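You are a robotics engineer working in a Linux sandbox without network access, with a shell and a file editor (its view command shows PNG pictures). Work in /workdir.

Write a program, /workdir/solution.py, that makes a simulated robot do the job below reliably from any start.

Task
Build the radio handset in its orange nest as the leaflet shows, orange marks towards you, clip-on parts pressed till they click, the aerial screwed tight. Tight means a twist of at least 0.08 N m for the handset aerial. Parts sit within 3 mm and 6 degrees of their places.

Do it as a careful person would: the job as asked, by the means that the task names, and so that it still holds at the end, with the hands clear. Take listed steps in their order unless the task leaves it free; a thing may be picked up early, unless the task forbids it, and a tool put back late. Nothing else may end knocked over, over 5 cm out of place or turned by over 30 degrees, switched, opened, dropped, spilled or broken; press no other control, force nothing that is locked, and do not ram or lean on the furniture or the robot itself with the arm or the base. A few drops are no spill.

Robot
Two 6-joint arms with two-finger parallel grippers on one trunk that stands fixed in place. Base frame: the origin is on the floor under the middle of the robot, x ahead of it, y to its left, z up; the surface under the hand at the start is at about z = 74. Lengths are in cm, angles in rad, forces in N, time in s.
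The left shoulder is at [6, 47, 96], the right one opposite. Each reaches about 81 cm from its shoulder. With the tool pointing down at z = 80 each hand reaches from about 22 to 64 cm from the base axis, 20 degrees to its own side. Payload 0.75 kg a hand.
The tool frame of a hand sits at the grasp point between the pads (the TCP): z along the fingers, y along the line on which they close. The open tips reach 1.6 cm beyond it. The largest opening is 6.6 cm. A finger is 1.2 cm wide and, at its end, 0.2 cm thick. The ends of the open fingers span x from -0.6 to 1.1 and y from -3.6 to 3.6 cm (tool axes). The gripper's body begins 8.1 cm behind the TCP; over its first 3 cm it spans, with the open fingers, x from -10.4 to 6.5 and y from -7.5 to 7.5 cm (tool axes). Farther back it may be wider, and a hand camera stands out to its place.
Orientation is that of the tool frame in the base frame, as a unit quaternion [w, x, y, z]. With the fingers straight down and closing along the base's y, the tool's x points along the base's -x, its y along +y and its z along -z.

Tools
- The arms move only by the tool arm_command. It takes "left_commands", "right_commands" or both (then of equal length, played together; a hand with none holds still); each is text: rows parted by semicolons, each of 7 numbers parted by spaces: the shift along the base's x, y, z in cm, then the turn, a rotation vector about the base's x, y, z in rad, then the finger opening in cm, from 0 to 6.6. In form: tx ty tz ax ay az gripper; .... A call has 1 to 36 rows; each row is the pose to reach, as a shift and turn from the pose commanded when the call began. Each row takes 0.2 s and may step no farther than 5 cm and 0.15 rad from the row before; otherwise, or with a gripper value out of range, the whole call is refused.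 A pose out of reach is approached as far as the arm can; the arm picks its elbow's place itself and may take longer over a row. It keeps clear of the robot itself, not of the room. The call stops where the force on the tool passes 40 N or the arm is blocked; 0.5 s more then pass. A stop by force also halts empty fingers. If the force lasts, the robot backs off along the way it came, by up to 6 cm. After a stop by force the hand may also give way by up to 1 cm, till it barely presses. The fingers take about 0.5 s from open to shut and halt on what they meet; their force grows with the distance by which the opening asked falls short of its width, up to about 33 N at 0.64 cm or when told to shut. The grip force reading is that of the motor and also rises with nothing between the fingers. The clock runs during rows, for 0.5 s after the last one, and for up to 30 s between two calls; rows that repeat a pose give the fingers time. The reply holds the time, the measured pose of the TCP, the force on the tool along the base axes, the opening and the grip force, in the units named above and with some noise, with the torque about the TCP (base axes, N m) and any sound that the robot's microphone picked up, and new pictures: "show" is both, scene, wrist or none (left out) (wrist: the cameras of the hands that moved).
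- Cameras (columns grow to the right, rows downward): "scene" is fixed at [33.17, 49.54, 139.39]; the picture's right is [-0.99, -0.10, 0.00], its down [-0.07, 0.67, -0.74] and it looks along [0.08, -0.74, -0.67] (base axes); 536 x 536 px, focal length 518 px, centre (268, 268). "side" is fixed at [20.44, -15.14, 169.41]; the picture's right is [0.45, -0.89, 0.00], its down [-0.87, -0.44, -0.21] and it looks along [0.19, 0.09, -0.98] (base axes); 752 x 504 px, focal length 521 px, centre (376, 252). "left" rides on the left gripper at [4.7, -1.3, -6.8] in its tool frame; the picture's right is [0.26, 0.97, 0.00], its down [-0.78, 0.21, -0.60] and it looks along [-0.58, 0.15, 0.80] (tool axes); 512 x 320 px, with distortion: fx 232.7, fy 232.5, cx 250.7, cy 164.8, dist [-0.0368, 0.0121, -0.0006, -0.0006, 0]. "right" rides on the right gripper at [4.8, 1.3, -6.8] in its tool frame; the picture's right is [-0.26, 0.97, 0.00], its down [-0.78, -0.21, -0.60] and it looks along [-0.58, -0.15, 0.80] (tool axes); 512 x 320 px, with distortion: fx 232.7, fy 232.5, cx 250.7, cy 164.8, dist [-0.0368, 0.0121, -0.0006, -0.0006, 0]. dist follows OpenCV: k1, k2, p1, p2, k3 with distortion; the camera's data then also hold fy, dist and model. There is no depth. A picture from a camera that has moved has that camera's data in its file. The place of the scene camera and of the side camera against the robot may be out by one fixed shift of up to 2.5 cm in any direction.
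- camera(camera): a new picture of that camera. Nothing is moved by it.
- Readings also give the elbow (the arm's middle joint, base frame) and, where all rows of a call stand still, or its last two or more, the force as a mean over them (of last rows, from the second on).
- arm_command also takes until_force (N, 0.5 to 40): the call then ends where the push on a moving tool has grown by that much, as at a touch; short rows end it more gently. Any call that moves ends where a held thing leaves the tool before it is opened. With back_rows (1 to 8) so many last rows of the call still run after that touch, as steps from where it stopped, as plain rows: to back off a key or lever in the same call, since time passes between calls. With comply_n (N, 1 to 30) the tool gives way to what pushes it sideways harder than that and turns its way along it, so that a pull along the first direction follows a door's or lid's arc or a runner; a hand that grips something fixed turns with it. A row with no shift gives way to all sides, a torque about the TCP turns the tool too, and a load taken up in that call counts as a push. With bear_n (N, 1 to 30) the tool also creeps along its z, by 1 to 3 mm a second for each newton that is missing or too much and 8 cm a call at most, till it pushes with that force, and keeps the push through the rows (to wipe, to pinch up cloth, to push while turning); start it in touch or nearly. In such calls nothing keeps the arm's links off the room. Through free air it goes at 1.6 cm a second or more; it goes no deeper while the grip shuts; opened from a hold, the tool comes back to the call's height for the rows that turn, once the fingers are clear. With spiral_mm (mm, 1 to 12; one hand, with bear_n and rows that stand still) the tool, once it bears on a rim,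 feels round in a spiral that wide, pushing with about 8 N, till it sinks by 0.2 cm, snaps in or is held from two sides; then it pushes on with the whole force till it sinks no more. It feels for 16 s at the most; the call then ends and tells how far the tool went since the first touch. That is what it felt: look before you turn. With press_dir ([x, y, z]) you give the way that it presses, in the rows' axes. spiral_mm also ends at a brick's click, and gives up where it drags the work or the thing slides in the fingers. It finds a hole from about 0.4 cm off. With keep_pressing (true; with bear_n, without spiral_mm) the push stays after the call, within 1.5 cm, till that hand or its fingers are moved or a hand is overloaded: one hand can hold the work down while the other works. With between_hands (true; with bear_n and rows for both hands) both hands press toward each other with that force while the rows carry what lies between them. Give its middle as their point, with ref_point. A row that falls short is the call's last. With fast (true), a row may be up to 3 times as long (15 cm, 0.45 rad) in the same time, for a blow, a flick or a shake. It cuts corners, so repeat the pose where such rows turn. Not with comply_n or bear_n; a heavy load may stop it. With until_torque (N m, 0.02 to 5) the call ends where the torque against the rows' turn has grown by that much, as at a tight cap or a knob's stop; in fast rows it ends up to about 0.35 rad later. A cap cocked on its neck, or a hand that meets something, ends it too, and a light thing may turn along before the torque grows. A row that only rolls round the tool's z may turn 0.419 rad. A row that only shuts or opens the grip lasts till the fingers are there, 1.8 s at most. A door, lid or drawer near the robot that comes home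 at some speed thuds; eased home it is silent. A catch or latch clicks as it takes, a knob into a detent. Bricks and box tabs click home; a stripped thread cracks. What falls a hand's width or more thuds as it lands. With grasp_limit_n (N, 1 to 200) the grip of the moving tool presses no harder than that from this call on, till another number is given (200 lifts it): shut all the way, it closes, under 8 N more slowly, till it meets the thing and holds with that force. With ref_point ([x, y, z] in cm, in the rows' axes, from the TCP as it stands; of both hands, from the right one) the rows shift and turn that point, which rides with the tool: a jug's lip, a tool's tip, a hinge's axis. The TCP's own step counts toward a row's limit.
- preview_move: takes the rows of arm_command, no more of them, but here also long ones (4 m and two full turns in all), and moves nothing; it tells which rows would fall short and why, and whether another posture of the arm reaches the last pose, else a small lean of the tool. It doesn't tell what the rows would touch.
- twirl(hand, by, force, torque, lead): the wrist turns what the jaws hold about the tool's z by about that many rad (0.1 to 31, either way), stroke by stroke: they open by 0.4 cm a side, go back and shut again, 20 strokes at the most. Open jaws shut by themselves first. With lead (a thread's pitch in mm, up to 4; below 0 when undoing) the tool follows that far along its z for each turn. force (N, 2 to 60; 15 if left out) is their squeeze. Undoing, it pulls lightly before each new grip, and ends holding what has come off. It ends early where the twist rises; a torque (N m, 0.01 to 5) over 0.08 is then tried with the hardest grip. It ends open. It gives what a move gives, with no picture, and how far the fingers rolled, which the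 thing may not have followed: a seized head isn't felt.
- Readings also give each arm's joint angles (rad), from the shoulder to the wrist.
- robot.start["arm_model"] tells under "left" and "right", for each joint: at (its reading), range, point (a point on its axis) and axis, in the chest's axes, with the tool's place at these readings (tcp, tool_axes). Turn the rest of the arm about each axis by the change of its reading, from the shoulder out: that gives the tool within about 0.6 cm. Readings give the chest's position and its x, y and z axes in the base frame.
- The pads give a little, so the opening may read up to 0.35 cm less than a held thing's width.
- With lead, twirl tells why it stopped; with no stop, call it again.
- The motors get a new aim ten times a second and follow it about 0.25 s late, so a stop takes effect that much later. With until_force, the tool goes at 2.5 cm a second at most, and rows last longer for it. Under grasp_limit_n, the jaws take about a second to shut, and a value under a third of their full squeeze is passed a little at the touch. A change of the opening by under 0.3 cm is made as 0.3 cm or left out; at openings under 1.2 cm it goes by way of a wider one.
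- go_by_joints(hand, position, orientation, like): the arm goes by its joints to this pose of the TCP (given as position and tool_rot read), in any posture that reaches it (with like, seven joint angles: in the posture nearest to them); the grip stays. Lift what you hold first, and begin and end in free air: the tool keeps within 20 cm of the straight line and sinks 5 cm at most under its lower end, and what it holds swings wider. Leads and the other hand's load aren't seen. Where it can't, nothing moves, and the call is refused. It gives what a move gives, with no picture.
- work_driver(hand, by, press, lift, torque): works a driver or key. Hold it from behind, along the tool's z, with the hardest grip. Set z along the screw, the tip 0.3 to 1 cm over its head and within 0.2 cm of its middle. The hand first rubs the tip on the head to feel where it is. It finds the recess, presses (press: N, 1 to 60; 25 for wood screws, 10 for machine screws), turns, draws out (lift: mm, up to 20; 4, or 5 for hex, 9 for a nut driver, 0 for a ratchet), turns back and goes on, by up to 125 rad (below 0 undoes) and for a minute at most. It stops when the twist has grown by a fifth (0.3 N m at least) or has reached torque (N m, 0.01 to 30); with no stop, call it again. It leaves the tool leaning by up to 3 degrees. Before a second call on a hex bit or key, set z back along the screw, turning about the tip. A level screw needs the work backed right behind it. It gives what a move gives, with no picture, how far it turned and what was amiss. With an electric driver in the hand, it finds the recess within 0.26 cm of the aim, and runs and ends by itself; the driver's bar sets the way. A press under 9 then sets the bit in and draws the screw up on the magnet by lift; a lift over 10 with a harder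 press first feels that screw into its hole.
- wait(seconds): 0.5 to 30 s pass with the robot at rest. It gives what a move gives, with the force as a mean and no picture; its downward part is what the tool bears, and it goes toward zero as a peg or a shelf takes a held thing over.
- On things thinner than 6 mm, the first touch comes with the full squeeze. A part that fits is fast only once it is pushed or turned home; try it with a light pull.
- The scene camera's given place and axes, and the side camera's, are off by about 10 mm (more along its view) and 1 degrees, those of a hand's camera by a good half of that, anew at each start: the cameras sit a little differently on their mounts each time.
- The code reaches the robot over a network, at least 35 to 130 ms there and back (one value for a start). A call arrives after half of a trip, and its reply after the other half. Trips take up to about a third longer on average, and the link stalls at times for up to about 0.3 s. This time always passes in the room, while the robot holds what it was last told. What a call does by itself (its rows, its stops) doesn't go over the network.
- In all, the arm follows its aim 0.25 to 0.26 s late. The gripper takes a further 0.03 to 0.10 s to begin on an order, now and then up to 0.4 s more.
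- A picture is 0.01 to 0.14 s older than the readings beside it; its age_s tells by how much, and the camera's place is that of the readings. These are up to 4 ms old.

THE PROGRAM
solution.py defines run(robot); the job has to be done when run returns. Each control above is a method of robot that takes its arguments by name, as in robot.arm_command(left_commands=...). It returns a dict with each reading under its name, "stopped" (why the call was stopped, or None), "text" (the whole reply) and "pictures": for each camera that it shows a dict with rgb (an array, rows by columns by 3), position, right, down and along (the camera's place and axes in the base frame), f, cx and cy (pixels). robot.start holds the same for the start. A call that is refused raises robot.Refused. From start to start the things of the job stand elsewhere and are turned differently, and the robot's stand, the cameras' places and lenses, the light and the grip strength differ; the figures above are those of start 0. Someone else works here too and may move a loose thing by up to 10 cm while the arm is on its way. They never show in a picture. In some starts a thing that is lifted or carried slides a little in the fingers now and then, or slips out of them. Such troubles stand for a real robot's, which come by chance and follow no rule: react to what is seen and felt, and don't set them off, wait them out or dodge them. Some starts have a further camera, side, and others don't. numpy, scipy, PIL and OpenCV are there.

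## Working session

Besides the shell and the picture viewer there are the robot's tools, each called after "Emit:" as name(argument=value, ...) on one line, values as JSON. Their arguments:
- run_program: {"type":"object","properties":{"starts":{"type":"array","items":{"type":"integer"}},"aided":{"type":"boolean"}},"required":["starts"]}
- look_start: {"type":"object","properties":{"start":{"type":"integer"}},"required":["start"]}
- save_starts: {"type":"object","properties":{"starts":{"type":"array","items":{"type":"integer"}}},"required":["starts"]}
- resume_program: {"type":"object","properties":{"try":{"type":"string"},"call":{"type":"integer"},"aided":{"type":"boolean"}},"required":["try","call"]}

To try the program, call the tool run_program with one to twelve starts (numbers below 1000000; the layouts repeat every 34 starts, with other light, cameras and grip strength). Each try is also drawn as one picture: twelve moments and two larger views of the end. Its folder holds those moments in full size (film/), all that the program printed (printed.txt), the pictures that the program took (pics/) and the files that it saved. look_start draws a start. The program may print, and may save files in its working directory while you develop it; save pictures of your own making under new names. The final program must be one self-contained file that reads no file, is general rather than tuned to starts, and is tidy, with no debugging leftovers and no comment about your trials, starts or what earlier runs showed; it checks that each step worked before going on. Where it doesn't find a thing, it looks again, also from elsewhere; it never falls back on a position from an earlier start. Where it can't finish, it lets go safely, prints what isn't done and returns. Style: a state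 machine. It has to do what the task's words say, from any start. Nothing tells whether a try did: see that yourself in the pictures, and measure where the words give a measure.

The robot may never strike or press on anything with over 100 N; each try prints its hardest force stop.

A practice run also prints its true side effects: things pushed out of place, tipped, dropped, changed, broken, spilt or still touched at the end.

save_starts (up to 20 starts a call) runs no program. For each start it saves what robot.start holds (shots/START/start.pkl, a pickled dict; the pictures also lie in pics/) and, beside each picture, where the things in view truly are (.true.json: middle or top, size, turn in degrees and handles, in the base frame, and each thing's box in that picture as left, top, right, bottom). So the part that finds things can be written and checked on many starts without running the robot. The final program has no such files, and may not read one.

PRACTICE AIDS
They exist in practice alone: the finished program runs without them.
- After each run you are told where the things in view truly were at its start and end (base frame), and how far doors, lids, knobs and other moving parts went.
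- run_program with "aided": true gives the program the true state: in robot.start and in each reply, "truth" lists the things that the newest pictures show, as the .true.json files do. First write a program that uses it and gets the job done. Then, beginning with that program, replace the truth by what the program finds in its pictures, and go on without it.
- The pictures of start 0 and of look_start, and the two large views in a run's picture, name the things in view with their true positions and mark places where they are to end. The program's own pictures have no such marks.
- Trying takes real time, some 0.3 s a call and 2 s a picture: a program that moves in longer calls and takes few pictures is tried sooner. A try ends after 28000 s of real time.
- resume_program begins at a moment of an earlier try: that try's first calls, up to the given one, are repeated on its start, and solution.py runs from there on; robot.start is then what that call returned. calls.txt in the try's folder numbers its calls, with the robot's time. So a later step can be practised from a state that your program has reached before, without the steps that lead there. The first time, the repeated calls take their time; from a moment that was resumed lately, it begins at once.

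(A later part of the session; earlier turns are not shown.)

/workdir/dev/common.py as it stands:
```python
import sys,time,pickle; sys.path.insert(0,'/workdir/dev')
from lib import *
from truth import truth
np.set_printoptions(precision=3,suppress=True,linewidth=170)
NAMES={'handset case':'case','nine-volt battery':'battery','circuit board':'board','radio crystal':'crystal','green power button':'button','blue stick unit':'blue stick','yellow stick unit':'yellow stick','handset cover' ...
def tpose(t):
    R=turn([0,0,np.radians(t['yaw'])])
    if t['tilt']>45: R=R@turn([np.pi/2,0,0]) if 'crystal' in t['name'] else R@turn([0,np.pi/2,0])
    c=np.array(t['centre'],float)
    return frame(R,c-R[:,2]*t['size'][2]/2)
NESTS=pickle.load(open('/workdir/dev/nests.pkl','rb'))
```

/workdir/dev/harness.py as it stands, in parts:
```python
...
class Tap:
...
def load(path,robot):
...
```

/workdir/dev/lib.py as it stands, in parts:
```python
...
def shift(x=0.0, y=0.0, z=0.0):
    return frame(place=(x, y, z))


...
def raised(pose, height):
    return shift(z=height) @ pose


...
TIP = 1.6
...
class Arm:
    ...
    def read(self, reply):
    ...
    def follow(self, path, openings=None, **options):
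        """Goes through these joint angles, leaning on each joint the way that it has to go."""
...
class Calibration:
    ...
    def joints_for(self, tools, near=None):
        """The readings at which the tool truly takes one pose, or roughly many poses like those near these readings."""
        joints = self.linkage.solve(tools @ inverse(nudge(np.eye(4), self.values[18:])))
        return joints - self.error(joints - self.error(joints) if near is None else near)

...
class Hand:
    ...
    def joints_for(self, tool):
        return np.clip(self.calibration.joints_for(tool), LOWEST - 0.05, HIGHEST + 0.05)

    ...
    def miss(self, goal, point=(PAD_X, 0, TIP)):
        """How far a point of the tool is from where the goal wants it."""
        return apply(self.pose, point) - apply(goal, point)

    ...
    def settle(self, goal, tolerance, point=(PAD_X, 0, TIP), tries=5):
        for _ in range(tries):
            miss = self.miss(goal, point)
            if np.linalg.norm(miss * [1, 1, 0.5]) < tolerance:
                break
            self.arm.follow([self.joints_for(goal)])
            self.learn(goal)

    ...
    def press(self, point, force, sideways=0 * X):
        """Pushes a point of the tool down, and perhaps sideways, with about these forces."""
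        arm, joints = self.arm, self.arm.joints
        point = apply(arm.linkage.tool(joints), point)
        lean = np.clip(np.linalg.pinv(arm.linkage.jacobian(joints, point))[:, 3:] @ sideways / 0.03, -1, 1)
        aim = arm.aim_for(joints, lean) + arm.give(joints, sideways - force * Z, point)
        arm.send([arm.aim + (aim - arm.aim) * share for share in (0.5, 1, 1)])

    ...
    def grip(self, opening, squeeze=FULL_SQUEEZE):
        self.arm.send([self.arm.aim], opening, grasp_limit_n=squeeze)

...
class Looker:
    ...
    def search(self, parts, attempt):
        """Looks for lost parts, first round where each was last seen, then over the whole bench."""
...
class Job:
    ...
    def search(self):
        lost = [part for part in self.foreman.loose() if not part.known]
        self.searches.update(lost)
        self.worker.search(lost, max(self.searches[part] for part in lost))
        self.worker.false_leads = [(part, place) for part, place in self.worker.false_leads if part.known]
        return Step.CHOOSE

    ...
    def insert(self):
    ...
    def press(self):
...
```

```bash
cd /workdir/dev; cat > bc.py <<'E'
# bc.py RUNS : battery creep per step
import sys,glob,re
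import numpy as np
for a in sys.argv[1:]:
  for d in sorted(glob.glob(f'/workdir/runs/{a}*')):
    try: L=open(d+'/bat.txt').read().split('\n');notes=open(d+'/notes.txt').read()
    except: continue
    st=[(int(m.group(3)),m.group(1)[:3]+':'+''.join(x[:2] for x in m.group(2).split())) for m in re.finditer(r'== (\w+) (.*) call (\d+)',notes)]
    R=[]
    for l in L:
        t=re.findall(r'\(([^)]*)\)',l)
        if len(t)==2:
            c,b=[np.array(eval(x)) for x in t]
            if np.linalg.norm(c[:2]-b[:2])<0.6 and b[2]<75.95: R.append((int(l.split()[0]),c[1],b[1]-c[1]))
    if len(R)<100: continue
    R=np.array(R);out=[];lev=R[:6,2].mean()
    out.append('start %.2f'%lev)
    for k in range(6,len(R)):
        m=R[k:k+8,2].mean()
        if abs(R[k,2]-lev)>0.085 and abs(m-lev)>0.085:
            n=int(R[k,0]);s=[x for c,x in st if c<n][-1];out.append('%d %s %+.2f'%(n,s,m-lev));lev=m
    print(d[-12:],'END %.2f'%R[-40:,2].mean(),'|','; '.join(out))
E
python3 bc.py 044 045 046 047 049 053 058 061
```

```text
/044_start76 END -0.25 | start 0.00; 102 REL:bo +0.10; 127 INS:cr -0.10; 198 INS:bu -0.10; 250 INS:blst -0.10; 282 REL:yest +0.10; 301 REL:co -0.10; 350 SCR:ae -0.09; 370 SCR:ae +0.09; 389 REL:le -0.10; 401 REL:blca +0.10; 417 REL:yeca -0.10
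/044_start84 END -0.31 | start -0.10; 101 INS:cr +0.10; 288 PIC:ae -0.09; 318 SCR:ae -0.14; 352 INS:le -0.10
/044_start88 END 0.00 | start -0.03
/044_start90 END -0.30 | start -0.02; 115 INS:cr +0.12; 142 INS:bu -0.10; 194 INS:yest -0.30; 224 INS:co -0.10; 241 INS:ae +0.10
/044_start95 END -0.02 | start -0.10; 62 LOC:bo +0.10; 85 REL:bo +0.10; 116 REL:cr -0.10; 303 REL:yeca -0.10
/044_start97 END 0.05 | start -0.03; 163 REL:bu +0.13; 173 INS:blst -0.17; 281 SCR:ae +0.10
049_start103 END 0.00 | start -0.08; 115 INS:cr -0.09; 128 INS:cr +0.14; 207 INS:co +0.14; 231 PIC:ae -0.10
049_start107 END -0.01 | start -0.05; 88 INS:bo +0.09; 293 SCR:ae -0.11
049_start111 END -0.04 | start -0.10; 52 LOC:bo +0.10; 84 REL:cr -0.10; 238 SCR:ae +0.11; 492 SEA:ae +0.09
049_start114 END 0.00 | start -0.07; 64 INS:bo +0.09; 154 INS:bu -0.12; 168 INS:blst +0.10; 308 INS:le -0.10; 363 INS:yeca +0.10
049_start128 END 0.00 | start -0.08; 84 INS:cr +0.12
049_start130 END -0.10 | start 0.02; 138 TUR:cr -0.12
053_start109 END 0.10 | start -0.02; 61 INS:bo +0.12; 88 TUR:cr -0.10; 161 REL:blst +0.10; 187 REL:yest -0.10; 200 INS:co +0.09; 219 INS:ae -0.09; 289 SCR:ae +0.09
053_start111 END -0.09 | start -0.10; 53 LOC:bo +0.10; 110 REL:bu -0.10; 137 REL:blst -0.10; 147 INS:yest +0.10
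053_start113 END -0.19 | start -0.07; 159 INS:bu -0.10
053_start114 END -0.05 | start -0.10; 51 LOC:bo +0.10; 96 INS:cr +0.10; 142 INS:bu -0.20; 156 INS:blst +0.10; 320 REL:blca -0.10
053_start116 END -0.06 | start -0.05; 252 SCR:ae +0.13; 282 SCR:ae -0.15
053_start128 END -0.03 | start -0.07
058_start117 END -0.05 | start -0.03; 155 INS:cr +0.10; 180 REL:cr -0.16; 229 INS:blst +0.14; 288 SCR:ae -0.09
058_start119 END 0.00 | start -0.10; 49 LOC:bo +0.10; 123 REL:bu -0.10; 215 SCR:ae +0.09; 227 SCR:ae -0.09; 235 SCR:ae +0.11
058_start120 END 0.08 | start -0.10; 54 LOC:bo +0.10; 609 LOC:cr +0.10; 693 PIC:cr -0.10
058_start123 END 0.00 | start -0.12; 52 LOC:bo +0.12; 164 REL:yest -0.10; 191 INS:ae +0.10; 211 SCR:ae -0.09; 286 REL:le +0.09
058_start126 END -0.05 | start -0.03; 59 INS:bo +0.12; 96 INS:cr -0.09; 144 INS:blst -0.10; 157 INS:yest +0.10; 191 REL:ae -0.09; 255 SCR:ae +0.09; 278 REL:le -0.10; 290 INS:blca +0.10; 305 INS:yeca -0.10
058_start132 END -0.04 | start -0.07
061_start133 END -0.21 | start -0.13; 49 LOC:bo +0.13; 104 TUR:cr +0.10; 126 REL:cr -0.10; 181 INS:yest -0.11; 307 SCR:ae -0.09; 358 REV:yeca -0.10
061_start134 END -0.10 | start -0.07; 62 INS:bo +0.17; 111 INS:cr -0.15; 127 INS:bu -0.14; 150 INS:blst +0.09; 169 INS:yest -0.16; 176 INS:yest +0.14; 262 SCR:ae +0.10; 279 SCR:ae -0.09
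061_start135 END -0.03 | start -0.07; 86 INS:bo +0.15; 108 INS:cr -0.09; 142 INS:cr -0.10; 202 INS:blst -0.09; 275 SCR:ae +0.09; 291 SCR:ae +0.10; 359 REL:blca -0.10; 372 INS:yeca +0.10
061_start139 END -0.10 | start 0.00; 114 INS:cr -0.09; 133 REL:bu +0.09; 154 INS:blst -0.09; 173 INS:yest +0.09; 310 REL:ae -0.10
061_start146 END -0.30 | start -0.03; 183 REL:blst -0.13; 196 INS:yest -0.14
061_start159 END 0.03 | start 0.05; 212 INS:yest -0.35; 259 INS:ae +0.10; 288 SCR:ae +0.09; 304 SCR:ae +0.09; 328 SCR:ae +0.11; 344 INS:le -0.09; 363 REL:blca +0.10; 374 INS:yeca -0.10
```

```bash
cd /workdir/runs; sh() { echo "--- $1 $2..$3"; awk -v a=$2 -v b=$3 '$1>=a && $1<=b' $1/bat.txt; }; sh 061_start159 205 216; sh 061_start146 177 200;  sh 061_start133 178 186; sh 044_start90 190 197; for x in "061_start159 yellow" "061_start146 blue" "061_start146 yellow" "061_start133 yellow" "044_start90 yellow"; do set -- $x; echo "## $x"; sed -n "/== PLAN $2 stick/,/== VERIFY $2 stick/p" $1/notes.txt | grep "plan\|INSERT\|peck\|press\|HEARD\|RELEASE" | tail -9; done
```

```text
--- 061_start159 205..216
205 722.1 arm_ (51.6, 2.1, 75.4, -90.0, 0) (51.6, 2.1, 75.8, -90.0, 0)
206 730.0 arm_ (51.6, 2.1, 75.4, -90.0, 0) (51.6, 2.1, 75.8, -90.0, 0)
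207 731.9 arm_ (51.6, 2.1, 75.4, -90.0, 0) (51.6, 2.1, 75.8, -90.0, 0)
208 733.1 arm_ (51.6, 2.1, 75.4, -90.0, 0) (51.6, 2.1, 75.8, -90.0, 0)
209 734.0 arm_ (51.6, 2.1, 75.4, -90.0, 0) (51.6, 2.1, 75.8, -90.0, 0)
210 735.2 arm_ (51.6, 2.1, 75.4, -90.0, 0) (51.6, 2.1, 75.8, -90.0, 0)
211 742.4 arm_ (51.6, 2.1, 75.4, -90.0, 0) (51.6, 2.1, 75.8, -90.0, 0)
212 746.6 arm_ (51.7, 1.9, 75.4, -90.0, 0) (51.7, 1.6, 75.8, -89.0, 0)
213 747.7 arm_ (51.7, 1.9, 75.4, -90.0, 0) (51.7, 1.6, 75.8, -89.0, 0)
214 748.9 arm_ (51.6, 1.9, 75.4, -90.0, 0) (51.7, 1.6, 75.8, -89.0, 0)
215 750.1 arm_ (51.6, 1.9, 75.4, -90.0, 0) (51.7, 1.6, 75.8, -89.0, 0)
216 751.3 arm_ (51.6, 1.9, 75.4, -90.0, 0) (51.6, 1.6, 75.8, -89.0, 0)
--- 061_start146 177..200
177 712.0 arm_ (51.6, -2.9, 75.4, -90.0, 0) (51.7, -2.9, 75.8, -90.0, 0)
178 712.8 arm_ (51.6, -2.9, 75.4, -90.0, 0) (51.7, -2.9, 75.8, -90.0, 0)
179 716.8 arm_ (51.6, -2.9, 75.4, -90.0, 0) (51.7, -2.9, 75.8, -90.0, 0)
180 718.0 arm_ (51.7, -2.9, 75.4, -90.0, 0) (51.7, -2.9, 75.8, -90.0, 0)
181 719.2 arm_ (51.7, -2.9, 75.4, -90.0, 0) (51.7, -2.9, 75.8, -90.0, 0)
182 720.4 arm_ (51.6, -2.9, 75.4, -90.0, 0) (51.7, -2.9, 75.8, -90.0, 0)
183 721.6 arm_ (51.6, -3.0, 75.4, -90.0, 0) (51.7, -2.9, 75.8, -90.0, 0)
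184 722.6 arm_ (51.6, -3.0, 75.4, -90.0, 0) (51.6, -3.2, 75.8, -90.0, 0)
185 724.0 arm_ (51.6, -3.0, 75.4, -90.0, 0) (51.6, -3.2, 75.8, -90.0, 0)
186 728.9 arm_ (51.6, -3.0, 75.4, -90.0, 0) (51.6, -3.2, 75.8, -90.0, 0)
187 735.1 arm_ (51.6, -3.0, 75.4, -90.0, 0) (51.6, -3.2, 75.8, -90.0, 0)
188 738.7 arm_ (51.6, -3.0, 75.4, -90.0, 0) (51.6, -3.2, 75.8, -90.0, 0)
189 739.9 arm_ (51.6, -3.0, 75.4, -90.0, 0) (51.6, -3.2, 75.8, -90.0, 0)
190 740.9 arm_ (51.6, -3.0, 75.4, -90.0, 0) (51.6, -3.2, 75.8, -90.0, 0)
191 742.1 arm_ (51.6, -3.0, 75.4, -90.0, 0) (51.6, -3.2, 75.8, -90.0, 0)
192 749.7 arm_ (51.6, -3.0, 75.4, -90.0, 0) (51.6, -3.2, 75.8, -90.0, 0)
193 752.5 arm_ (51.6, -3.0, 75.4, -90.0, 0) (51.6, -3.2, 75.8, -90.0, 0)
194 753.7 arm_ (51.6, -3.0, 75.4, -90.0, 0) (51.6, -3.2, 75.8, -90.0, 0)
195 755.5 arm_ (51.6, -3.0, 75.4, -90.0, 0) (51.6, -3.2, 75.8, -90.0, 0)
196 756.9 arm_ (51.6, -3.0, 75.4, -90.0, 0) (51.7, -3.3, 75.8, -89.0, 0)
197 758.1 arm_ (51.6, -3.0, 75.4, -90.0, 0) (51.7, -3.3, 75.8, -89.0, 0)
198 759.3 arm_ (51.6, -3.0, 75.4, -90.0, 0) (51.7, -3.3, 75.8, -89.0, 0)
199 760.5 arm_ (51.7, -3.0, 75.4, -90.0, 0) (51.7, -3.3, 75.8, -89.0, 0)
200 761.5 arm_ (51.7, -3.0, 75.4, -90.0, 0) (51.7, -3.3, 75.8, -89.0, 0)
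--- 061_start133 178..186
178 561.1 arm_ (46.6, -2.9, 75.4, -90.0, 0) (46.7, -2.9, 75.8, -90.0, 0)
179 562.3 arm_ (46.6, -2.9, 75.4, -90.0, 0) (46.7, -2.9, 75.8, -90.0, 0)
180 571.3 arm_ (46.6, -2.9, 75.4, -90.0, 0) (46.7, -2.9, 75.8, -90.0, 0)
181 575.4 arm_ (46.7, -3.0, 75.4, -90.0, 0) (46.7, -3.2, 75.8, -90.0, 0)
182 576.6 arm_ (46.7, -3.1, 75.4, -90.0, 0) (46.7, -3.2, 75.8, -90.0, 0)
183 577.8 arm_ (46.7, -3.1, 75.4, -90.0, 0) (46.7, -3.2, 75.8, -90.0, 0)
184 578.9 arm_ (46.7, -3.1, 75.4, -90.0, 0) (46.7, -3.2, 75.8, -90.0, 0)
185 580.1 arm_ (46.6, -3.1, 75.4, -90.0, 0) (46.7, -3.2, 75.8, -90.0, 0)
186 582.0 arm_ (46.6, -3.1, 75.4, -90.0, 0) (46.7, -3.2, 75.8, -90.0, 0)
--- 044_start90 190..197
190 622.7 arm_ (51.6, 7.1, 75.4, -90.0, 0) (51.6, 7.1, 75.8, -90.0, 0)
191 628.9 arm_ (51.6, 7.1, 75.4, -90.0, 0) (51.6, 7.1, 75.8, -90.0, 0)
192 632.9 arm_ (51.6, 7.1, 75.4, -90.0, 0) (51.6, 7.1, 75.8, -90.0, 0)
193 634.1 arm_ (51.6, 7.1, 75.4, -90.0, 0) (51.6, 7.1, 75.8, -90.0, 0)
194 635.3 arm_ (51.6, 7.0, 75.4, -90.0, 0) (51.6, 6.7, 75.8, -90.0, 0)
195 636.2 arm_ (51.6, 7.0, 75.4, -90.0, 0) (51.7, 6.7, 75.8, -90.0, 0)
196 637.5 arm_ (51.6, 7.0, 75.4, -90.0, 0) (51.7, 6.7, 75.8, -90.0, 0)
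197 638.9 arm_ (51.6, 7.0, 75.4, -90.0, 0) (51.7, 6.7, 75.8, -90.0, 0)
## 061_start159 yellow
   plan yellow stick [('right', 0.3, 0), ('right', 6.0, 38), ('right', 3.5, -23)]
   plan yellow stick [('right', 6.1, 38), ('right', 3.5, -23)]
   plan yellow stick [('right', 3.4, -30)]
== INSERT yellow stick call 210 t 735 cpu 252
   peck [0. 0.] [-0.01 -0.01  0.17] [-0.03 -0.08  0.08] [-0.9 -0.6  9.6] False 2.48
   press 16 [-0.02 -0.08  0.06] [ 9.2  7.5 14.6] False
   HEARD snap
   press 22 [-0.02 -0.06 -0.03] [-1.8  0.3 20.2] True
== RELEASE yellow stick call 215 t 750 cpu 255
## 061_start146 blue
   plan blue stick [('right', 5.4, 45)]
== INSERT blue stick call 176 t 703 cpu 263
   peck [0. 0.] [0.09 0.1  0.4 ] [0.01 0.04 0.05] [-1.6 -2.2  8.3] False 2.48
   press 16 [0.01 0.02 0.04] [-0.9 -2.8 16.6] False
   HEARD snap
   press 22 [ 0.02  0.01 -0.11] [ 1.4  2.  20.7] True
== RELEASE blue stick call 182 t 720 cpu 266
## 061_start146 yellow
   plan yellow stick [('right', 5.8, 45)]
== INSERT yellow stick call 191 t 742 cpu 274
   peck [0. 0.] [0.06 0.11 0.41] [-0.    0.01  0.06] [0.2 0.7 7.7] False 2.48
   press 16 [0.   0.02 0.03] [ 1.3  1.2 16.6] False
   HEARD snap
   press 22 [-0.01  0.01 -0.07] [-1.4 -3.6 20.2] True
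== RELEASE yellow stick call 198 t 759 cpu 277
## 061_start133 yellow
   plan yellow stick [('right', 5.8, 45)]
== INSERT yellow stick call 179 t 562 cpu 170
   peck [0. 0.] [0.03 0.   0.24] [-0.01 -0.05  0.04] [0.4 0.2 8. ] False 2.5
   press 16 [ 0.01 -0.07  0.03] [ 2.7  1.3 16.1] False
   HEARD snap
   press 22 [ 0.01 -0.08 -0.04] [-4.2 -0.7 21.1] True
== RELEASE yellow stick call 184 t 579 cpu 174
## 044_start90 yellow
   plan yellow stick [('right', 0.4, -8), ('left', 5.1, 45)]
   plan yellow stick [('left', 5.2, 45)]
== INSERT yellow stick call 190 t 623 cpu 206
   peck [0. 0.] [-0.01 -0.21  0.38] [-0.03 -0.18  0.18] [ 2.  -1.2  7.9] False 2.47
   HEARD snap
   press 16 [-0.04  0.   -0.22] [ 3.9 -1.8 13.4] True
== RELEASE yellow stick call 194 t 635 cpu 209
```

```bash
cd /workdir/dev; cat > bs.py <<'E'
# bs.py RUN : case y and battery offset through the screwing
import sys,glob,re
import numpy as np
for a in sys.argv[1:]:
  for d in sorted(glob.glob(f'/workdir/runs/{a}*')):
    notes=open(d+'/notes.txt').read();rep=open(d+'/replies.txt').read()
    m=re.search(r'== SCREW aerial call (\d+)',notes);e=re.search(r'== RELEASE aerial call (\d+)',notes[m.end():]);a0,a1=int(m.group(1)),int(e.group(1))
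    kind={};rot={}
    for b in ('\n'+rep).split('\n# ')[1:]:
        n=int(b.split()[0]);h=b.split('\n')[0]
        w=min(map(float,re.findall(r'_width: (\S+)',b) or [9]))
        kind[n]='S' if 'until_torque' in h else 'G' if 'grasp_limit' in h else 'o' if w>2.2 else 'p'
    plan=re.findall(r'plan aerial (.*)',notes[:m.start()])[-1]
    out=[];c0=None
    for l in open(d+'/bat.txt'):
        t=re.findall(r'\(([^)]*)\)',l);n=int(l.split()[0])
        if a0-1<=n<=a1+3 and len(t)==2:
            c,b=[eval(x) for x in t];c0=c0 or c[1]
            out.append(('\n   ' if kind[n]=='p' and len(out)%1==0 and sum(1 for o in out if 'p' in o)%3==0 else '')+'%s%+d/%+d'%(kind[n],round(10*(c[1]-c0)),round(10*(b[1]-c[1]))))
    print(d[-12:],plan,'y0',c0,re.findall(r'sweep (.*)',notes)[0],' '.join(out))
E
python3 bs.py 061_start146 061_start133 061_start159 061_start134; ls ../runs | grep "^05[0-2]"
```

```text
061_start146 [('right', 7.8, -30)] y0 -3.0 0.7000000000000002 -0.7 o+0/-3 G+0/-3 
   p+0/-3 S+0/-3 o+0/-3 o+0/-3 G+0/-3 p+0/-2 S+1/-3 o+0/-3 G+0/-3 p+0/-3 S+1/-3 o+0/-3 o+0/-3 G+0/-3 
   p+0/-3 S+1/-3 o+0/-3 G+0/-2 p+0/-3 S+1/-3 o+0/-3 G+0/-3 p+0/-3 S+1/-3 o+0/-3 G+1/-3 
   p+0/-2 S+1/-3 o+0/-3 G+0/-3 p+0/-3 S+1/-3 o+0/-3 G+0/-2 p+1/-3 S+1/-3 o+0/-3 G+0/-3 
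   p+0/-3 S+1/-3 o+0/-3 G+0/-3 p+0/-3 S+1/-3 o+0/-3 G+0/-3 p+0/-3 S+1/-3 o+0/-3 G+0/-3 
   p+0/-3 S+1/-3 o+0/-3 G+1/-3 p+0/-3 S+1/-3 o+1/-3 o+1/-3 G+1/-3 p+0/-2 S+1/-3 o+0/-3 o+0/-3 G+0/-3 
   p+0/-3 S+0/-3 o+0/-3 o+0/-3 G+0/-3 p+0/-3 S+0/-3 p+0/-3 G+0/-3 o+0/-3
061_start133 [('right', 3.9, -15)] y0 -3.1 0.7000000000000002 -0.7 o+0/-1 G+1/-2 
   p+1/-2 S+1/-2 o+1/-2 G+1/-2 p+0/-1 S+2/-2 o+0/-1 G+1/-2 p+1/-2 S+2/-2 o+0/-1 G+1/-2 
   p+1/-2 S+2/-2 o+0/-1 G+1/-2 p+1/-2 S+2/-2 o+0/-1 G+1/-2 p+0/-1 S+2/-2 o+0/-1 G+0/-1 
   p+0/-1 S+2/-2 o+0/-1 G+0/-1 p+0/-1 S+2/-2 o+0/-1 G+1/-2 p+1/-2 S+2/-2 o+0/-1 G+1/-2 
   p+0/-1 S+1/-2 o+0/-1 G+1/-2 p+0/-1 S+2/-2 o+0/-1 G+1/-2 p+0/-1 S+2/-2 o+0/-1 G+0/-1 
   p+0/-1 S+2/-2 o+0/-1 G+1/-2 p+1/-2 S+2/-2 o+2/-2 G+1/-1 p+1/-2 S+2/-2 o+1/-2 o+1/-2 o+1/-2 G+0/-1 
   p+0/-1 S+1/-2 o+1/-2 o+1/-2 o+1/-2 G+0/-1 p+0/-1 S+1/-2 p+1/-2 G+1/-2 o+1/-2
061_start159 [('left', 8.0, -22)] y0 2.0 0.7000000000000002 -0.7 o+0/-2 G+0/-2 
   p+0/-2 S+1/-3 o+1/-3 o+1/-3 G-1/-2 p-1/-2 S+1/-3 o+1/-3 G-1/-2 p+0/-2 S+1/-2 o+1/-2 G+0/-2 
   p+0/-2 S+1/-2 o+1/-2 G-1/-1 p-1/-1 S+1/-2 o+0/-1 G-1/-1 p-1/-1 S+1/-2 o+0/-1 G-1/-1 
   p+0/-1 S+1/-1 o-1/+0 G+0/-1 p-1/+0 S+1/-1 o+0/+0 G-1/+0 p+0/-1 S+1/-1 o+0/+0 G-1/+0 
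   p-1/+0 S+1/-1 o+1/-1 G-1/+0 p+0/+0 S+1/+0 o+0/+0 G-1/+1 p-1/+1 S+1/+0 o+0/+0 G+0/-1 
   p+0/-1 S+1/-1 o+1/-1 G-1/+0 p-1/+1 S+1/+0 o+1/+0 G+0/+0 p+1/+0 S+0/+0 o+0/+1 o+0/+1 G+0/+1 
   p+1/+0 S+0/+1 p+0/+1 G+0/+1 o+0/+1
061_start134 [('right', 0.7, 0)] y0 -13.1 0.40000000000000036 -1.0 
   p+0/-1 G+0/-1 p+0/-1 S+1/-1 p+1/-2 
   p+1/-2 G+0/-1 p+0/-1 S+2/-2 p+1/-1 G+0/-1 
   p+0/-1 S+2/-2 p+1/-2 G+0/-1 p+0/-1 S+2/-2 
   p+2/-2 G+0/-1 p+0/+0 S+2/-1 p+0/-1 G+0/-1 
   p+0/-1 S+2/-1 p+1/-1 p+1/-1 G+0/+0 
   p+0/+0 S+2/-1 p+1/-1 G+0/+0 p+0/+0 S+2/-1 
   p+1/-1 G+1/-1 p+0/+0 S+2/-1 p+1/-1 G+0/+0 
   p+0/+0 S+2/-1 p+2/-1 G+0/+0 p+1/+0 S+2/+0 
   p+2/+0 G+0/+0 p+0/+0 S+2/-1 p+1/+0 G+0/+0 
   p+0/+0 S+2/-1 p+1/-1 G+0/-1 p+1/-2 S+0/-1 
   p+1/-1 p+1/-1 G+1/-1 p+1/-1 S+1/-1 
   p+1/-1 G+1/-1 p+1/-1 S+0/-1 p+0/-1 G+0/-1 
   p+0/-1
050_start37
051_start37
052_start37
```

```bash
cd /workdir/runs; for r in 050 051 052; do echo "## $r"; ls ${r}_start37 | grep -v "^ck_\|^v[0-9]" | tr '\n' ' '; echo; head -c 1800 ${r}_start37/notes.txt; echo; awk '{print $1,$5,$10}' ${r}_start37/bat.txt | tr '\n' ';' | cut -c1-1500; echo; done; ls ../dev/*.py -t | head -20 | tr '\n' ' '
```

```text
## 050
bat.txt calls.txt film film.png notes.txt pics printed.txt replies.txt solution.py start.pkl 
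   [v006]
   see nest:0.75 | [-0.    0.    0.02  0.37  0.37  0.21]
   [v007]
   see nest:0.71 | [ 0.   -0.   -0.01  0.13 -0.07 -0.07]
   [v009]
   see nest:0.70 | [ 0.    0.    0.   -0.26  0.07  0.01]
   [v011]
   see nest:0.76 | [ 0.   -0.    0.   -0.22  0.11  0.04]
   [v012]
   see nest:0.66 | [-0.   -0.    0.   -0.1   0.18  0.03]
   [v013]
   see  | 
   [v014]
   see nest:0.73 | 
   [v015]
   see  | 
   [v016]
   see nest:0.76 | 
   [v018]
   see nest:0.72 | 
   [v019]
   see nest:0.79 | 
   [v020]
   see  | 
   [v021]
   see nest:0.77 | 
   find cover 0.82 0.35 [63.9  0.6 76.3]
   find case 0.61 0.28 [39.6  2.2 75. ]
   find board 0.55 0.34 [56.6 24.9 75.1]
   find battery 0.78 0.26 [42.5 14.3 75.1]
   find blue stick 0.67 0.46 [46.  -7.4 75.4]
   find yellow stick 0.69 0.5 [ 44.5 -13.1  75.3]
   find aerial 0.87 0.53 [ 55.8 -12.7  78.5]
   find blue cap 0.92 0.44 [ 34.8 -12.1  74.9]
   find yellow cap 0.86 0.32 [ 44.2 -19.2  74.8]
   find button 0.82 0.24 [44.6 31.6 74.7]
   find lens 0.83 0.32 [49.5 18.9 74.8]
   find crystal 0.64 0.6 [ 39.9 -12.4  74.4]
   [v022]
   see nest:0.78 cover:0.83 blue stick:0.65 | [ 0.01 -0.    0.   -0.12 -0.05 -0.08]
   inspect cover 0.83 0.86 0.41 [ 0.03 -0.01  0.   -0.17 -0.01 -0.15]
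DRAG cover [63.8, 1.1, 76.0] -79.0 0
   drag 5.8 left [-0.87  0.5   0.  ] 48.0
   landed [0.21 0.12 0.04] [11.3 -6.8  3.8]
   dragged [-3.28  1.45  0.02] [ 8.1 -5.5  4.7]
   [v029]
   see nest:0.78 cover:0.93 aerial:0.90 case:0.80 yellow stick:0.78 blue stick:0.70 | [-0.   -0.    0.    2.    2.93 -0.05]
   inspect cover 0.93 0.9 0.39 [-0.   -0.   -0.    2.04  2.96 -0.01]
AFTER cover [63.8, 1.1, 76.0] -79.0 0 [63.753  0.725 76.343]
   [v030]
   see board:0.75 nest:0.61 battery:0.82 button:0.81 lens:0.99 | [-0.    0.    0.   -0.06 -0.    0.03]
   inspect 
1 2.6, 14.7,;2 2.6, 14.7,;3 2.6, 14.7,;4 2.6, 14.7,;5 2.6, 14.7,;6 2.6, 14.7,;7 2.6, 14.7,;8 2.6, 14.7,;9 2.6, 14.7,;10 2.6, 14.7,;11 2.6, 14.7,;12 2.6, 14.7,;13 2.6, 14.7,;14 2.6, 14.7,;15 2.6, 14.7,;16 2.6, 14.7,;17 2.6, 14.7,;18 2.6, 14.7,;19 2.6, 14.7,;20 2.6, 14.7,;21 2.6, 14.7,;22 2.6, 14.7,;23 2.6, 14.7,;24 2.6, 14.7,;25 2.6, 14.7,;26 2.6, 14.7,;27 2.6, 14.7,;28 2.6, 14.7,;29 2.6, 14.7,;30 2.6, 14.7,;31 2.6, 14.7,;32 2.6, 14.7,;33 2.6, 14.7,;34 2.6, 13.1,;35 2.6, 13.1,;36 2.6, 13.1,;37 2.6, 13.1,;38 2.6, 13.1,;39 2.6, 13.1,;40 2.6, 13.1,;41 2.6, 13.1,;42 2.6, 13.1,;43 2.6, 13.1,;44 2.6, 13.1,;45 2.6, 13.1,;46 2.6, 13.1,;47 2.6, 13.1,;48 2.6, 13.1,;49 2.6, 13.1,;50 2.6, 13.1,;51 2.6, 13.1,;

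## 051
bat.txt calls.txt film film.png notes.txt pics printed.txt replies.txt solution.py start.pkl 
   [v006]
   see nest:0.75 | [-0.    0.    0.02  0.41  0.35  0.2 ]
   [v007]
   see nest:0.70 | [ 0.   -0.   -0.01  0.16 -0.06 -0.06]
   [v009]
   see nest:0.69 | [-0.    0.    0.01 -0.32  0.21 -0.01]
   [v011]
   see nest:0.78 | [ 0.   -0.   -0.   -0.17  0.01  0.06]
   [v012]
   see nest:0.67 | [-0.   -0.    0.   -0.05  0.13  0.01]
   [v013]
   see  | 
   [v014]
   see nest:0.73 | 
   [v015]
   see nest:0.83 | 
   [v017]
   see nest:0.72 | 
   [v018]
   see nest:0.91 | 
   [v019]
   see  | 
   [v020]
   see nest:0.77 | 
   find cover 0.85 0.35 [63.7  0.6 76.2]
   find case 0.6 0.26 [39.6  2.2 75. ]
   find board 0.55 0.35 [56.6 24.8 75.1]
   find battery 0.79 0.27 [42.5 14.2 75.1]
   find blue stick 0.63 0.41 [45.9 -7.5 75.3]
   find yellow stick 0.7 0.52 [ 44.3 -13.1  75.3]
   find aerial 0.82 0.46 [ 55.5 -12.9  78.4]
   find blue cap 0.92 0.38 [ 34.6 -12.2  74.8]
   find yellow cap 0.82 0.26 [ 44.  -19.2  74.8]
   find button 0.8 0.15 [44.8 31.6 74.8]
   find lens 0.83 0.33 [49.4 18.8 75. ]
   find crystal 0.64 0.62 [ 39.7 -12.5  74.4]
   [v021]
   see nest:0.79 cover:0.84 blue stick:0.63 case:0.86 | [ 0.01 -0.    0.   -0.04 -0.03 -0.08]
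   inspect cover 0.84 0.86 0.41 [ 0.03 -0.01  0.    0.01  0.02 -0.16]
DRAG cover [63.8, 1.1, 76.0] -79.0 0
   drag 5.8 left [-0.87  0.5   0.  ] 48.0
   landed [ 0.   -0.05 -0.04] [ 6.  -4.2 11.4]
   dragged [-4.87  1.76 -3.13] [ 9.8 -7.  -2. ]
   [v028]
   see nest:0.74 case:0.81 aerial:0.91 yellow stick:0.80 blue stick:0.68 battery:0.86 cover:0.20 | [0. 0. 0. 0. 0. 0.]
   inspect cover 0.2 0.81 0.51 [ 0.11 -0.06 -0.12  3.01  5.86 -0.45]
   [v028]
AFTER cover [64.8, 1.4, 76.0] -86.0 0 [64.639  0.811 76.375]
   [v029]
   see nest:0.85 cover:0.83 aerial:0.91 blue stick:0.70 yellow stick:0.90 | [-0.   -0.    0.   -0.01  0.   -0.  ]
   i
1 2.6, 14.7,;2 2.6, 14.7,;3 2.6, 14.7,;4 2.6, 14.7,;5 2.6, 14.7,;6 2.6, 14.7,;7 2.6, 14.7,;8 2.6, 14.7,;9 2.6, 14.7,;10 2.6, 14.7,;11 2.6, 14.7,;12 2.6, 14.7,;13 2.6, 14.7,;14 2.6, 14.7,;15 2.6, 14.7,;16 2.6, 14.7,;17 2.6, 14.7,;18 2.6, 14.7,;19 2.6, 14.7,;20 2.6, 14.7,;21 2.6, 14.7,;22 2.6, 14.7,;23 2.6, 14.7,;24 2.6, 14.7,;25 2.6, 14.7,;26 2.6, 14.7,;27 2.6, 14.7,;28 2.6, 14.7,;29 2.6, 14.7,;30 2.6, 14.7,;31 2.6, 14.7,;32 2.6, 14.7,;33 2.6, 14.7,;34 2.6, 14.7,;35 2.6, 14.7,;36 2.6, 14.7,;37 2.6, 14.7,;38 2.6, 14.7,;39 2.6, 14.7,;40 2.6, 14.7,;41 2.6, 14.7,;42 2.6, 14.7,;43 2.6, 14.7,;44 2.6, 14.7,;45 2.6, 14.7,;

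## 052
bat.txt calls.txt film film.png notes.txt pics printed.txt replies.txt solution.py 
1.1 [ 0.604  1.089  0.546  0.001 -0.308  0.872] [ 0.599  1.112  0.543 -0.002 -0.296  0.876] []
1.19 [ 0.604  1.179  0.546  0.001 -0.308  0.872] [ 0.599  1.188  0.558 -0.009 -0.305  0.878] []
1.21 [ 0.604  1.199  0.53   0.002 -0.305  0.872] [ 0.6    1.212  0.549  0.005 -0.305  0.866] []
1.225 [ 0.604  1.214  0.54  -0.002 -0.305  0.88 ] [ 0.6    1.226  0.545  0.005 -0.303  0.874] []
1.235 [ 0.604  1.224  0.546 -0.002 -0.305  0.88 ] [ 0.6    1.233  0.558  0.007 -0.304  0.873] []
1.245 [ 0.603  1.234  0.53  -0.002 -0.305  0.88 ] [ 0.6    1.232  0.568  0.007 -0.309  0.873] []
the left arm was stopped: out of reach
1.26 [ 0.6    1.206  0.571 -0.002 -0.33   0.885] [ 0.6    1.234  0.582 -0.002 -0.323  0.885] ['left hand out of reach, approached as far as the arm can: row 3 (row 3: joint 2 at its end (1 is at the shoulder); short by 0.6 cm and 0.0 rad)']

1 2.6, 14.7,;2 2.6, 14.7,;3 2.6, 14.7,;4 2.6, 14.7,;5 2.6, 14.7,;6 2.6, 14.7,;7 2.6, 14.7,;8 2.6, 14.7,;9 2.6, 14.7,;10 2.6, 14.7,;

../dev/bs.py ../dev/bc.py ../dev/lib.py ../dev/e61.py ../dev/harness.py ../dev/e60.py ../dev/wid.py ../dev/trunk2.py ../dev/trunk.py ../dev/q1.py ../dev/clk.py ../dev/e3.py ../dev/q6.py ../dev/q5.py ../dev/q4.py ../dev/q3.py ../dev/q2.py ../dev/ins.py ../dev/plansim.py ../dev/e2.py 
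```

```bash
cd /workdir; grep -c "0\.4" /dev/null; python3 - <<'E'
import glob,re,collections
C=collections.Counter()
for f in glob.glob('/workdir/runs/*/bat.txt'):
    for l in open(f):
        t=re.findall(r'\(([^)]*)\)',l)
        if len(t)==2:
            c,b=[eval(x) for x in t]
            if abs(c[0]-b[0])<.3 and abs(c[1]-b[1])<.7 and b[2]<75.85 and abs(c[3]+90)<2: C[round(b[1]-c[1],1)]+=1
print(sorted(C.items()))
E
cat > solution.py <<'E'
import sys; sys.path.insert(0,'/workdir/dev')
from harness import *
def run(robot):
    src='/workdir/runs/061_start146';robot=Tap(robot,308,pickle.load(open(src+'/start.pkl','rb')));job,at=load(src+'/ck_308.pkl',robot)
    hand,w=job.hand,job.worker;arm=hand.arm;way=job.scene.named['case'].pose[:3,0]
    pose,width=hand.pose,arm.width;foot=hand.load.local[:3,3]
    print('closing',pose[:3,1].round(2),'way',way.round(2),'width',width)
    def show(tag):
        t=robot.truth;print(tag,robot.n,round(robot.t),t['case']['centre'],t['case']['yaw'],t['battery']['centre'],hand.miss(pose,foot).round(2),arm.force,arm.width)
    def cycles(sign,off,draw,limit,n,shut):
        a,d=(hand.joints_for(shift(*(k*sign*way))@pose) for k in (off,-draw))
        o=width+0.85
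        arm.follow([a,a,a,d,d,d]*n,[o,o,shut,shut,shut,o]*n,grasp_limit_n=limit)
        show('%+d off %.2f draw %.2f lim %d'%(sign,off,draw,limit))
    arm.lean=np.zeros(6);hand.press(TIP*Z,0);hand.grip(width+0.85);hand.settle(pose,0.1,foot);show('open')
    for k in range(3): cycles(1,0.2,0.2,13,3,0.0)
    for k in range(3): cycles(-1,0.2,0.2,13,3,0.0)
    for k in range(3): cycles(1,0.2,0.2,200,3,width-0.2)
    for k in range(3): cycles(-1,0.2,0.2,200,3,width-0.2)
    for k in range(3): cycles(1,0.3,0.3,13,3,0.0)
E
```

```text
0
[(-0.4, 29), (-0.3, 455), (-0.2, 566), (-0.1, 2191), (0.0, 4698), (0.1, 767)]
```

Emit:
resume_program(try="061_start146", call=308, aided=true)

```text
start 146: the program ran to its end; ended at 1115 s after 17 calls; force stops 0; side effects: handset cover is still touched; picture: runs/062_start146/film.png
truly, at the start (base frame, cm): handset case middle [59.8, 24.8, 74.8], turned 105.0 degrees; nine-volt battery middle [64.0, -3.5, 74.8], turned 112.0 degrees; circuit board middle [40.8, 23.1, 74.8], turned -6.0 degrees; radio crystal middle [38.0, -21.6, 74.4], turned 50.0 degrees; green power button middle [62.8, 3.9, 74.6], turned -30.0 degrees; blue stick unit middle [41.5, -28.0, 75.3], turned 125.0 degrees; yellow stick unit middle [45.5, -20.6, 75.3], turned -93.0 degrees; handset cover middle [55.1, -21.5, 76.0], turned 85.0 degrees; handset aerial middle [61.2, -13.9, 78.5], turned -92.0 degrees; red lamp lens middle [36.8, 6.0, 74.7], turned -150.0 degrees; blue thumb cap middle [59.2, -2.7, 74.7], turned -156.0 degrees; yellow thumb cap middle [41.5, -10.4, 74.7], turned 7.0 degrees; new white gear middle [45.2, 35.5, 75.1], turned -90.0 degrees
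truly, at the end (base frame, cm): handset case middle [51.8, -2.9, 75.4], turned -90.0 degrees; nine-volt battery middle [51.8, -3.0, 75.8], turned -90.0 degrees; circuit board middle [51.8, -2.9, 76.6], turned -90.0 degrees; radio crystal middle [52.9, -2.9, 77.7], turned 90.0 degrees; green power button middle [50.5, -4.0, 78.3], turned 112.0 degrees; blue stick unit middle [51.8, 1.3, 78.6], turned 180.0 degrees; yellow stick unit middle [51.7, -7.1, 78.6], turned 180.0 degrees; handset cover middle [51.8, -2.9, 77.8], turned -90.0 degrees; handset aerial middle [53.3, -2.9, 83.5], turned -24.0 degrees; red lamp lens middle [36.8, 6.0, 74.7], turned -150.0 degrees; blue thumb cap middle [38.7, 0.3, 74.7], turned 176.0 degrees; yellow thumb cap middle [41.5, -10.4, 74.7], turned 7.0 degrees; handset leaflet middle [81.9, 0.3, 87.3], turned -98.0 degrees; new white gear middle [45.2, 35.5, 75.1], turned -90.0 degrees; red thumb nut middle [52.2, 52.0, 80.3], turned -90.0 degrees; clear bridge middle [52.2, 52.0, 79.1], turned -90.0 degrees
closing [-0.5   0.87 -0.  ] way [ 0. -1. -0.] width 1.9
open 310 1023 [51.7, -3.0, 75.4] -90.0 [51.7, -3.3, 75.8] [-0.07  0.01  0.01] [ 0.81  1.67 -0.56] 2.81
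+1 off 0.20 draw 0.20 lim 13 311 1030 [51.8, -2.9, 75.4] -90.0 [51.8, -3.2, 75.8] [-0.19 -0.05 -0.14] [ -8.99 -10.29   3.43] 2.72
+1 off 0.20 draw 0.20 lim 13 312 1036 [51.8, -2.9, 75.4] -90.0 [51.8, -3.2, 75.8] [-0.11  0.1  -0.13] [ -9.71 -11.09   2.43] 2.72
+1 off 0.20 draw 0.20 lim 13 313 1043 [51.8, -2.9, 75.4] -90.0 [51.8, -3.1, 75.8] [-0.22  0.03 -0.12] [ -9.25 -10.65   2.34] 2.73
-1 off 0.20 draw 0.20 lim 13 314 1049 [51.7, -3.0, 75.4] -90.0 [51.7, -3.3, 75.8] [-0.14 -0.13 -0.13] [10.38 11.83 -3.6 ] 2.73
-1 off 0.20 draw 0.20 lim 13 315 1055 [51.6, -3.0, 75.4] -90.0 [51.7, -3.4, 75.8] [-0.21 -0.33 -0.14] [10.24 11.46 -3.88] 2.73
-1 off 0.20 draw 0.20 lim 13 316 1062 [51.6, -3.0, 75.4] -90.0 [51.6, -3.4, 75.8] [-0.23 -0.21 -0.13] [ 8.45  9.79 -4.01] 2.73
+1 off 0.20 draw 0.20 lim 200 317 1067 [51.7, -2.9, 75.4] -90.0 [51.7, -3.2, 75.8] [-0.02  0.08 -0.16] [ -9.   -10.1    2.61] 2.72
+1 off 0.20 draw 0.20 lim 200 318 1073 [51.7, -2.9, 75.4] -90.0 [51.7, -3.2, 75.8] [-0.04  0.04 -0.15] [ -9.12 -10.35   2.07] 2.72
+1 off 0.20 draw 0.20 lim 200 319 1079 [51.8, -2.9, 75.4] -90.0 [51.8, -3.2, 75.8] [-0.06  0.05 -0.16] [ -9.42 -10.38   2.49] 2.72
-1 off 0.20 draw 0.20 lim 200 320 1084 [51.6, -3.0, 75.4] -90.0 [51.7, -3.4, 75.8] [-0.17 -0.35 -0.12] [11.05 11.53 -3.36] 2.73
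-1 off 0.20 draw 0.20 lim 200 321 1091 [51.6, -3.0, 75.4] -90.0 [51.7, -3.2, 75.8] [-0.17 -0.34 -0.13] [10.8  11.38 -3.53] 2.72
-1 off 0.20 draw 0.20 lim 200 322 1096 [51.6, -3.0, 75.4] -90.0 [51.7, -3.2, 75.8] [-0.01 -0.22 -0.13] [10.41 10.97 -3.67] 2.72
+1 off 0.30 draw 0.30 lim 13 323 1102 [51.8, -2.9, 75.4] -90.0 [51.8, -3.0, 75.8] [-0.14  0.24 -0.14] [-8.12 -9.34  2.31] 2.72
+1 off 0.30 draw 0.30 lim 13 324 1108 [51.8, -2.9, 75.4] -90.0 [51.8, -3.0, 75.8] [ 0.02  0.12 -0.14] [-10.68 -11.36   3.85] 2.72
+1 off 0.30 draw 0.30 lim 13 325 1114 [51.8, -2.9, 75.4] -90.0 [51.8, -3.0, 75.8] [ 0.02  0.12 -0.14] [-10.09 -11.09   3.36] 2.72
```

```bash
cd /workdir; cat > solution.py <<'E'
import sys; sys.path.insert(0,'/workdir/dev')
from harness import *
def run(robot):
    src='/workdir/runs/061_start146';robot=Tap(robot,308,pickle.load(open(src+'/start.pkl','rb')));job,at=load(src+'/ck_308.pkl',robot)
    hand,w=job.hand,job.worker;arm=hand.arm;way=job.scene.named['case'].pose[:3,0]
    pose,width=raised(hand.pose,0.3),arm.width;foot=hand.load.local[:3,3]
    def cycles(sign,off,draw,wide,n):
        a,d=(hand.joints_for(shift(*(k*sign*way))@pose) for k in (-off,draw))
        o=width+wide;out=[]
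        for k in range(n):
            arm.follow([a,a,a],o);m=hand.miss(pose,foot)[1]
            hand.grip(0.0);t=robot.truth;k1=(t['case']['centre'][1],t['battery']['centre'][1])
            arm.follow([d,d]);t=robot.truth
            out.append('%.2f %s %s'%(m,k1,(t['case']['centre'][1],t['battery']['centre'][1])))
            hand.grip(o)
        print(sign,off,wide,' | '.join(out),t['case']['tilt'],t['case']['centre'][2])
    arm.lean=np.zeros(6);hand.press(TIP*Z,0);hand.grip(width+0.85);hand.settle(pose,0.1,foot)
    for off,wide in((0.25,1.6),(0.15,1.6),(0.35,2.0)):
        for sign in (1,-1): cycles(sign,off,0.2,wide,4)
E
```

```text
(no output)
```

Emit:
resume_program(try="061_start146", call=308, aided=true)

```text
start 146: the program ran to its end; ended at 1146 s after 100 calls; force stops 0; side effects: none; picture: runs/063_start146/film.png
truly, at the start (base frame, cm): handset case middle [59.8, 24.8, 74.8], turned 105.0 degrees; nine-volt battery middle [64.0, -3.5, 74.8], turned 112.0 degrees; circuit board middle [40.8, 23.1, 74.8], turned -6.0 degrees; radio crystal middle [38.0, -21.6, 74.4], turned 50.0 degrees; green power button middle [62.8, 3.9, 74.6], turned -30.0 degrees; blue stick unit middle [41.5, -28.0, 75.3], turned 125.0 degrees; yellow stick unit middle [45.5, -20.6, 75.3], turned -93.0 degrees; handset cover middle [55.1, -21.5, 76.0], turned 85.0 degrees; handset aerial middle [61.2, -13.9, 78.5], turned -92.0 degrees; red lamp lens middle [36.8, 6.0, 74.7], turned -150.0 degrees; blue thumb cap middle [59.2, -2.7, 74.7], turned -156.0 degrees; yellow thumb cap middle [41.5, -10.4, 74.7], turned 7.0 degrees; new white gear middle [45.2, 35.5, 75.1], turned -90.0 degrees
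truly, at the end (base frame, cm): handset case middle [51.6, -3.0, 75.4], turned -90.0 degrees; circuit board middle [51.6, -3.0, 76.6], turned -90.0 degrees; green power button middle [50.3, -4.1, 78.3], turned 112.0 degrees; blue stick unit middle [51.7, 1.2, 78.6], turned 180.0 degrees; yellow stick unit middle [51.6, -7.2, 78.6], turned 180.0 degrees; handset cover middle [51.6, -3.0, 77.8], turned -90.0 degrees; handset aerial middle [53.1, -3.0, 83.5], turned -25.0 degrees; red lamp lens middle [36.8, 6.0, 74.7], turned -150.0 degrees; blue thumb cap middle [38.7, 0.3, 74.7], turned 176.0 degrees; yellow thumb cap middle [41.5, -10.4, 74.7], turned 7.0 degrees; handset leaflet middle [81.9, 0.3, 87.3], turned -98.0 degrees; new white gear middle [45.2, 35.5, 75.1], turned -90.0 degrees; red thumb nut middle [52.2, 52.0, 80.3], turned -90.0 degrees; clear bridge middle [52.2, 52.0, 79.1], turned -90.0 degrees; green gear middle [52.2, 45.9, 76.2], turned -90.0 degrees; blue gear middle [52.2, 52.0, 76.8], turned -90.0 degrees
1 0.25 1.6 0.17 (-2.9, -3.3) (-3.0, -3.3) | 0.07 (-2.9, -3.3) (-3.0, -3.3) | 0.19 (-3.0, -3.3) (-3.0, -3.3) | 0.10 (-3.0, -3.3) (-3.1, -3.3) 0 75.4
-1 0.25 1.6 -0.37 (-3.0, -3.3) (-2.8, -3.3) | -0.39 (-3.1, -3.3) (-2.8, -3.3) | -0.50 (-3.0, -3.3) (-2.9, -3.3) | -0.45 (-3.0, -3.3) (-2.8, -3.3) 0 75.4
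1 0.15 1.6 0.18 (-3.0, -3.3) (-3.0, -3.3) | -0.00 (-3.0, -3.3) (-3.0, -3.3) | 0.05 (-3.0, -3.3) (-3.0, -3.3) | 0.05 (-3.0, -3.3) (-3.0, -3.3) 0 75.4
-1 0.15 1.6 -0.21 (-3.0, -3.3) (-2.9, -3.3) | -0.24 (-3.0, -3.3) (-2.9, -3.3) | -0.34 (-3.0, -3.3) (-2.9, -3.3) | -0.16 (-3.0, -3.3) (-2.9, -3.3) 0 75.4
1 0.35 2.0 0.24 (-2.9, -3.3) (-3.0, -3.3) | 0.32 (-3.0, -3.3) (-3.1, -3.3) | 0.25 (-3.0, -3.3) (-3.1, -3.3) | 0.23 (-2.9, -3.3) (-3.1, -3.3) 0 75.4
-1 0.35 2.0 -0.30 (-3.0, -3.3) (-2.9, -3.3) | -0.53 (-3.1, -3.3) (-2.8, -3.3) | -0.45 (-3.0, -3.3) (-2.8, -3.3) | -0.37 (-3.0, -3.3) (-2.8, -3.3) 0 75.4
```

```bash
cd /workdir/runs; awk '{printf "%s:%s/%s ", $1,$5,$10}' 063_start146/bat.txt; echo; awk '{printf "%s:%s/%s ", $1,$5,$10}' 062_start146/bat.txt; echo; python3 - <<'E'
import pickle
s=pickle.load(open('/workdir/runs/061_start146/start.pkl','rb'))
print(s['pictures'].keys());print([t for t in s['truth'] if 'battery' in t['name']])
E
```

```text
309:-3.0,/ 310:-3.0,/ 311:-3.0,/ 312:-3.0,/ 313:-3.0,/ 314:-2.9,/ 315:-3.0,/ 316:-3.0,/ 317:-3.0,/ 318:-2.9,/ 319:-3.0,/ 320:-3.0,/ 321:-3.0,/ 322:-3.0,/ 323:-3.0,/ 324:-3.0,/ 325:-3.0,/ 326:-3.0,/ 327:-3.1,/ 328:-3.0,/ 329:-3.0,/ 330:-3.0,/ 331:-2.8,/ 332:-3.0,/ 333:-3.0,/ 334:-3.1,/ 335:-2.8,/ 336:-3.0,/ 337:-3.0,/ 338:-3.0,/ 339:-2.9,/ 340:-3.0,/ 341:-3.0,/ 342:-3.0,/ 343:-2.8,/ 344:-3.0,/ 345:-3.0,/ 346:-3.0,/ 347:-3.0,/ 348:-3.0,/ 349:-3.0,/ 350:-3.0,/ 351:-3.0,/ 352:-3.0,/ 353:-3.0,/ 354:-3.0,/ 355:-3.0,/ 356:-3.0,/ 357:-3.0,/ 358:-3.0,/ 359:-3.0,/ 360:-3.0,/ 361:-3.0,/ 362:-3.0,/ 363:-2.9,/ 364:-2.9,/ 365:-2.9,/ 366:-3.0,/ 367:-2.9,/ 368:-2.9,/ 369:-2.9,/ 370:-3.0,/ 371:-2.9,/ 372:-3.0,/ 373:-3.0,/ 374:-3.0,/ 375:-2.9,/ 376:-2.9,/ 377:-2.9,/ 378:-2.9,/ 379:-3.0,/ 380:-3.0,/ 381:-3.0,/ 382:-3.0,/ 383:-3.1,/ 384:-3.0,/ 385:-3.0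,/ 386:-3.0,/ 387:-3.1,/ 388:-3.0,/ 389:-3.0,/ 390:-2.9,/ 391:-3.1,/ 392:-3.0,/ 393:-3.0,/ 394:-3.0,/ 395:-2.9,/ 396:-2.9,/ 397:-2.9,/ 398:-3.1,/ 399:-2.8,/ 400:-3.0,/ 401:-3.0,/ 402:-3.0,/ 403:-2.8,/ 404:-3.0,/ 405:-3.0,/ 406:-3.0,/ 407:-2.8,/ 408:-3.0,/ 
309:-3.0,/-3.3, 310:-3.0,/-3.3, 311:-2.9,/-3.2, 312:-2.9,/-3.2, 313:-2.9,/-3.1, 314:-3.0,/-3.3, 315:-3.0,/-3.4, 316:-3.0,/-3.4, 317:-2.9,/-3.2, 318:-2.9,/-3.2, 319:-2.9,/-3.2, 320:-3.0,/-3.4, 321:-3.0,/-3.2, 322:-3.0,/-3.2, 323:-2.9,/-3.0, 324:-2.9,/-3.0, 325:-2.9,/-3.0, 
dict_keys(['scene', 'right', 'left', 'side'])
[{'name': 'nine-volt battery', 'centre': [64.0, -3.5, 74.8], 'size': [4.8, 2.6, 1.7], 'yaw': 112.0, 'tilt': 0, 'foot_top_z': [74.0, 75.7]}]
```

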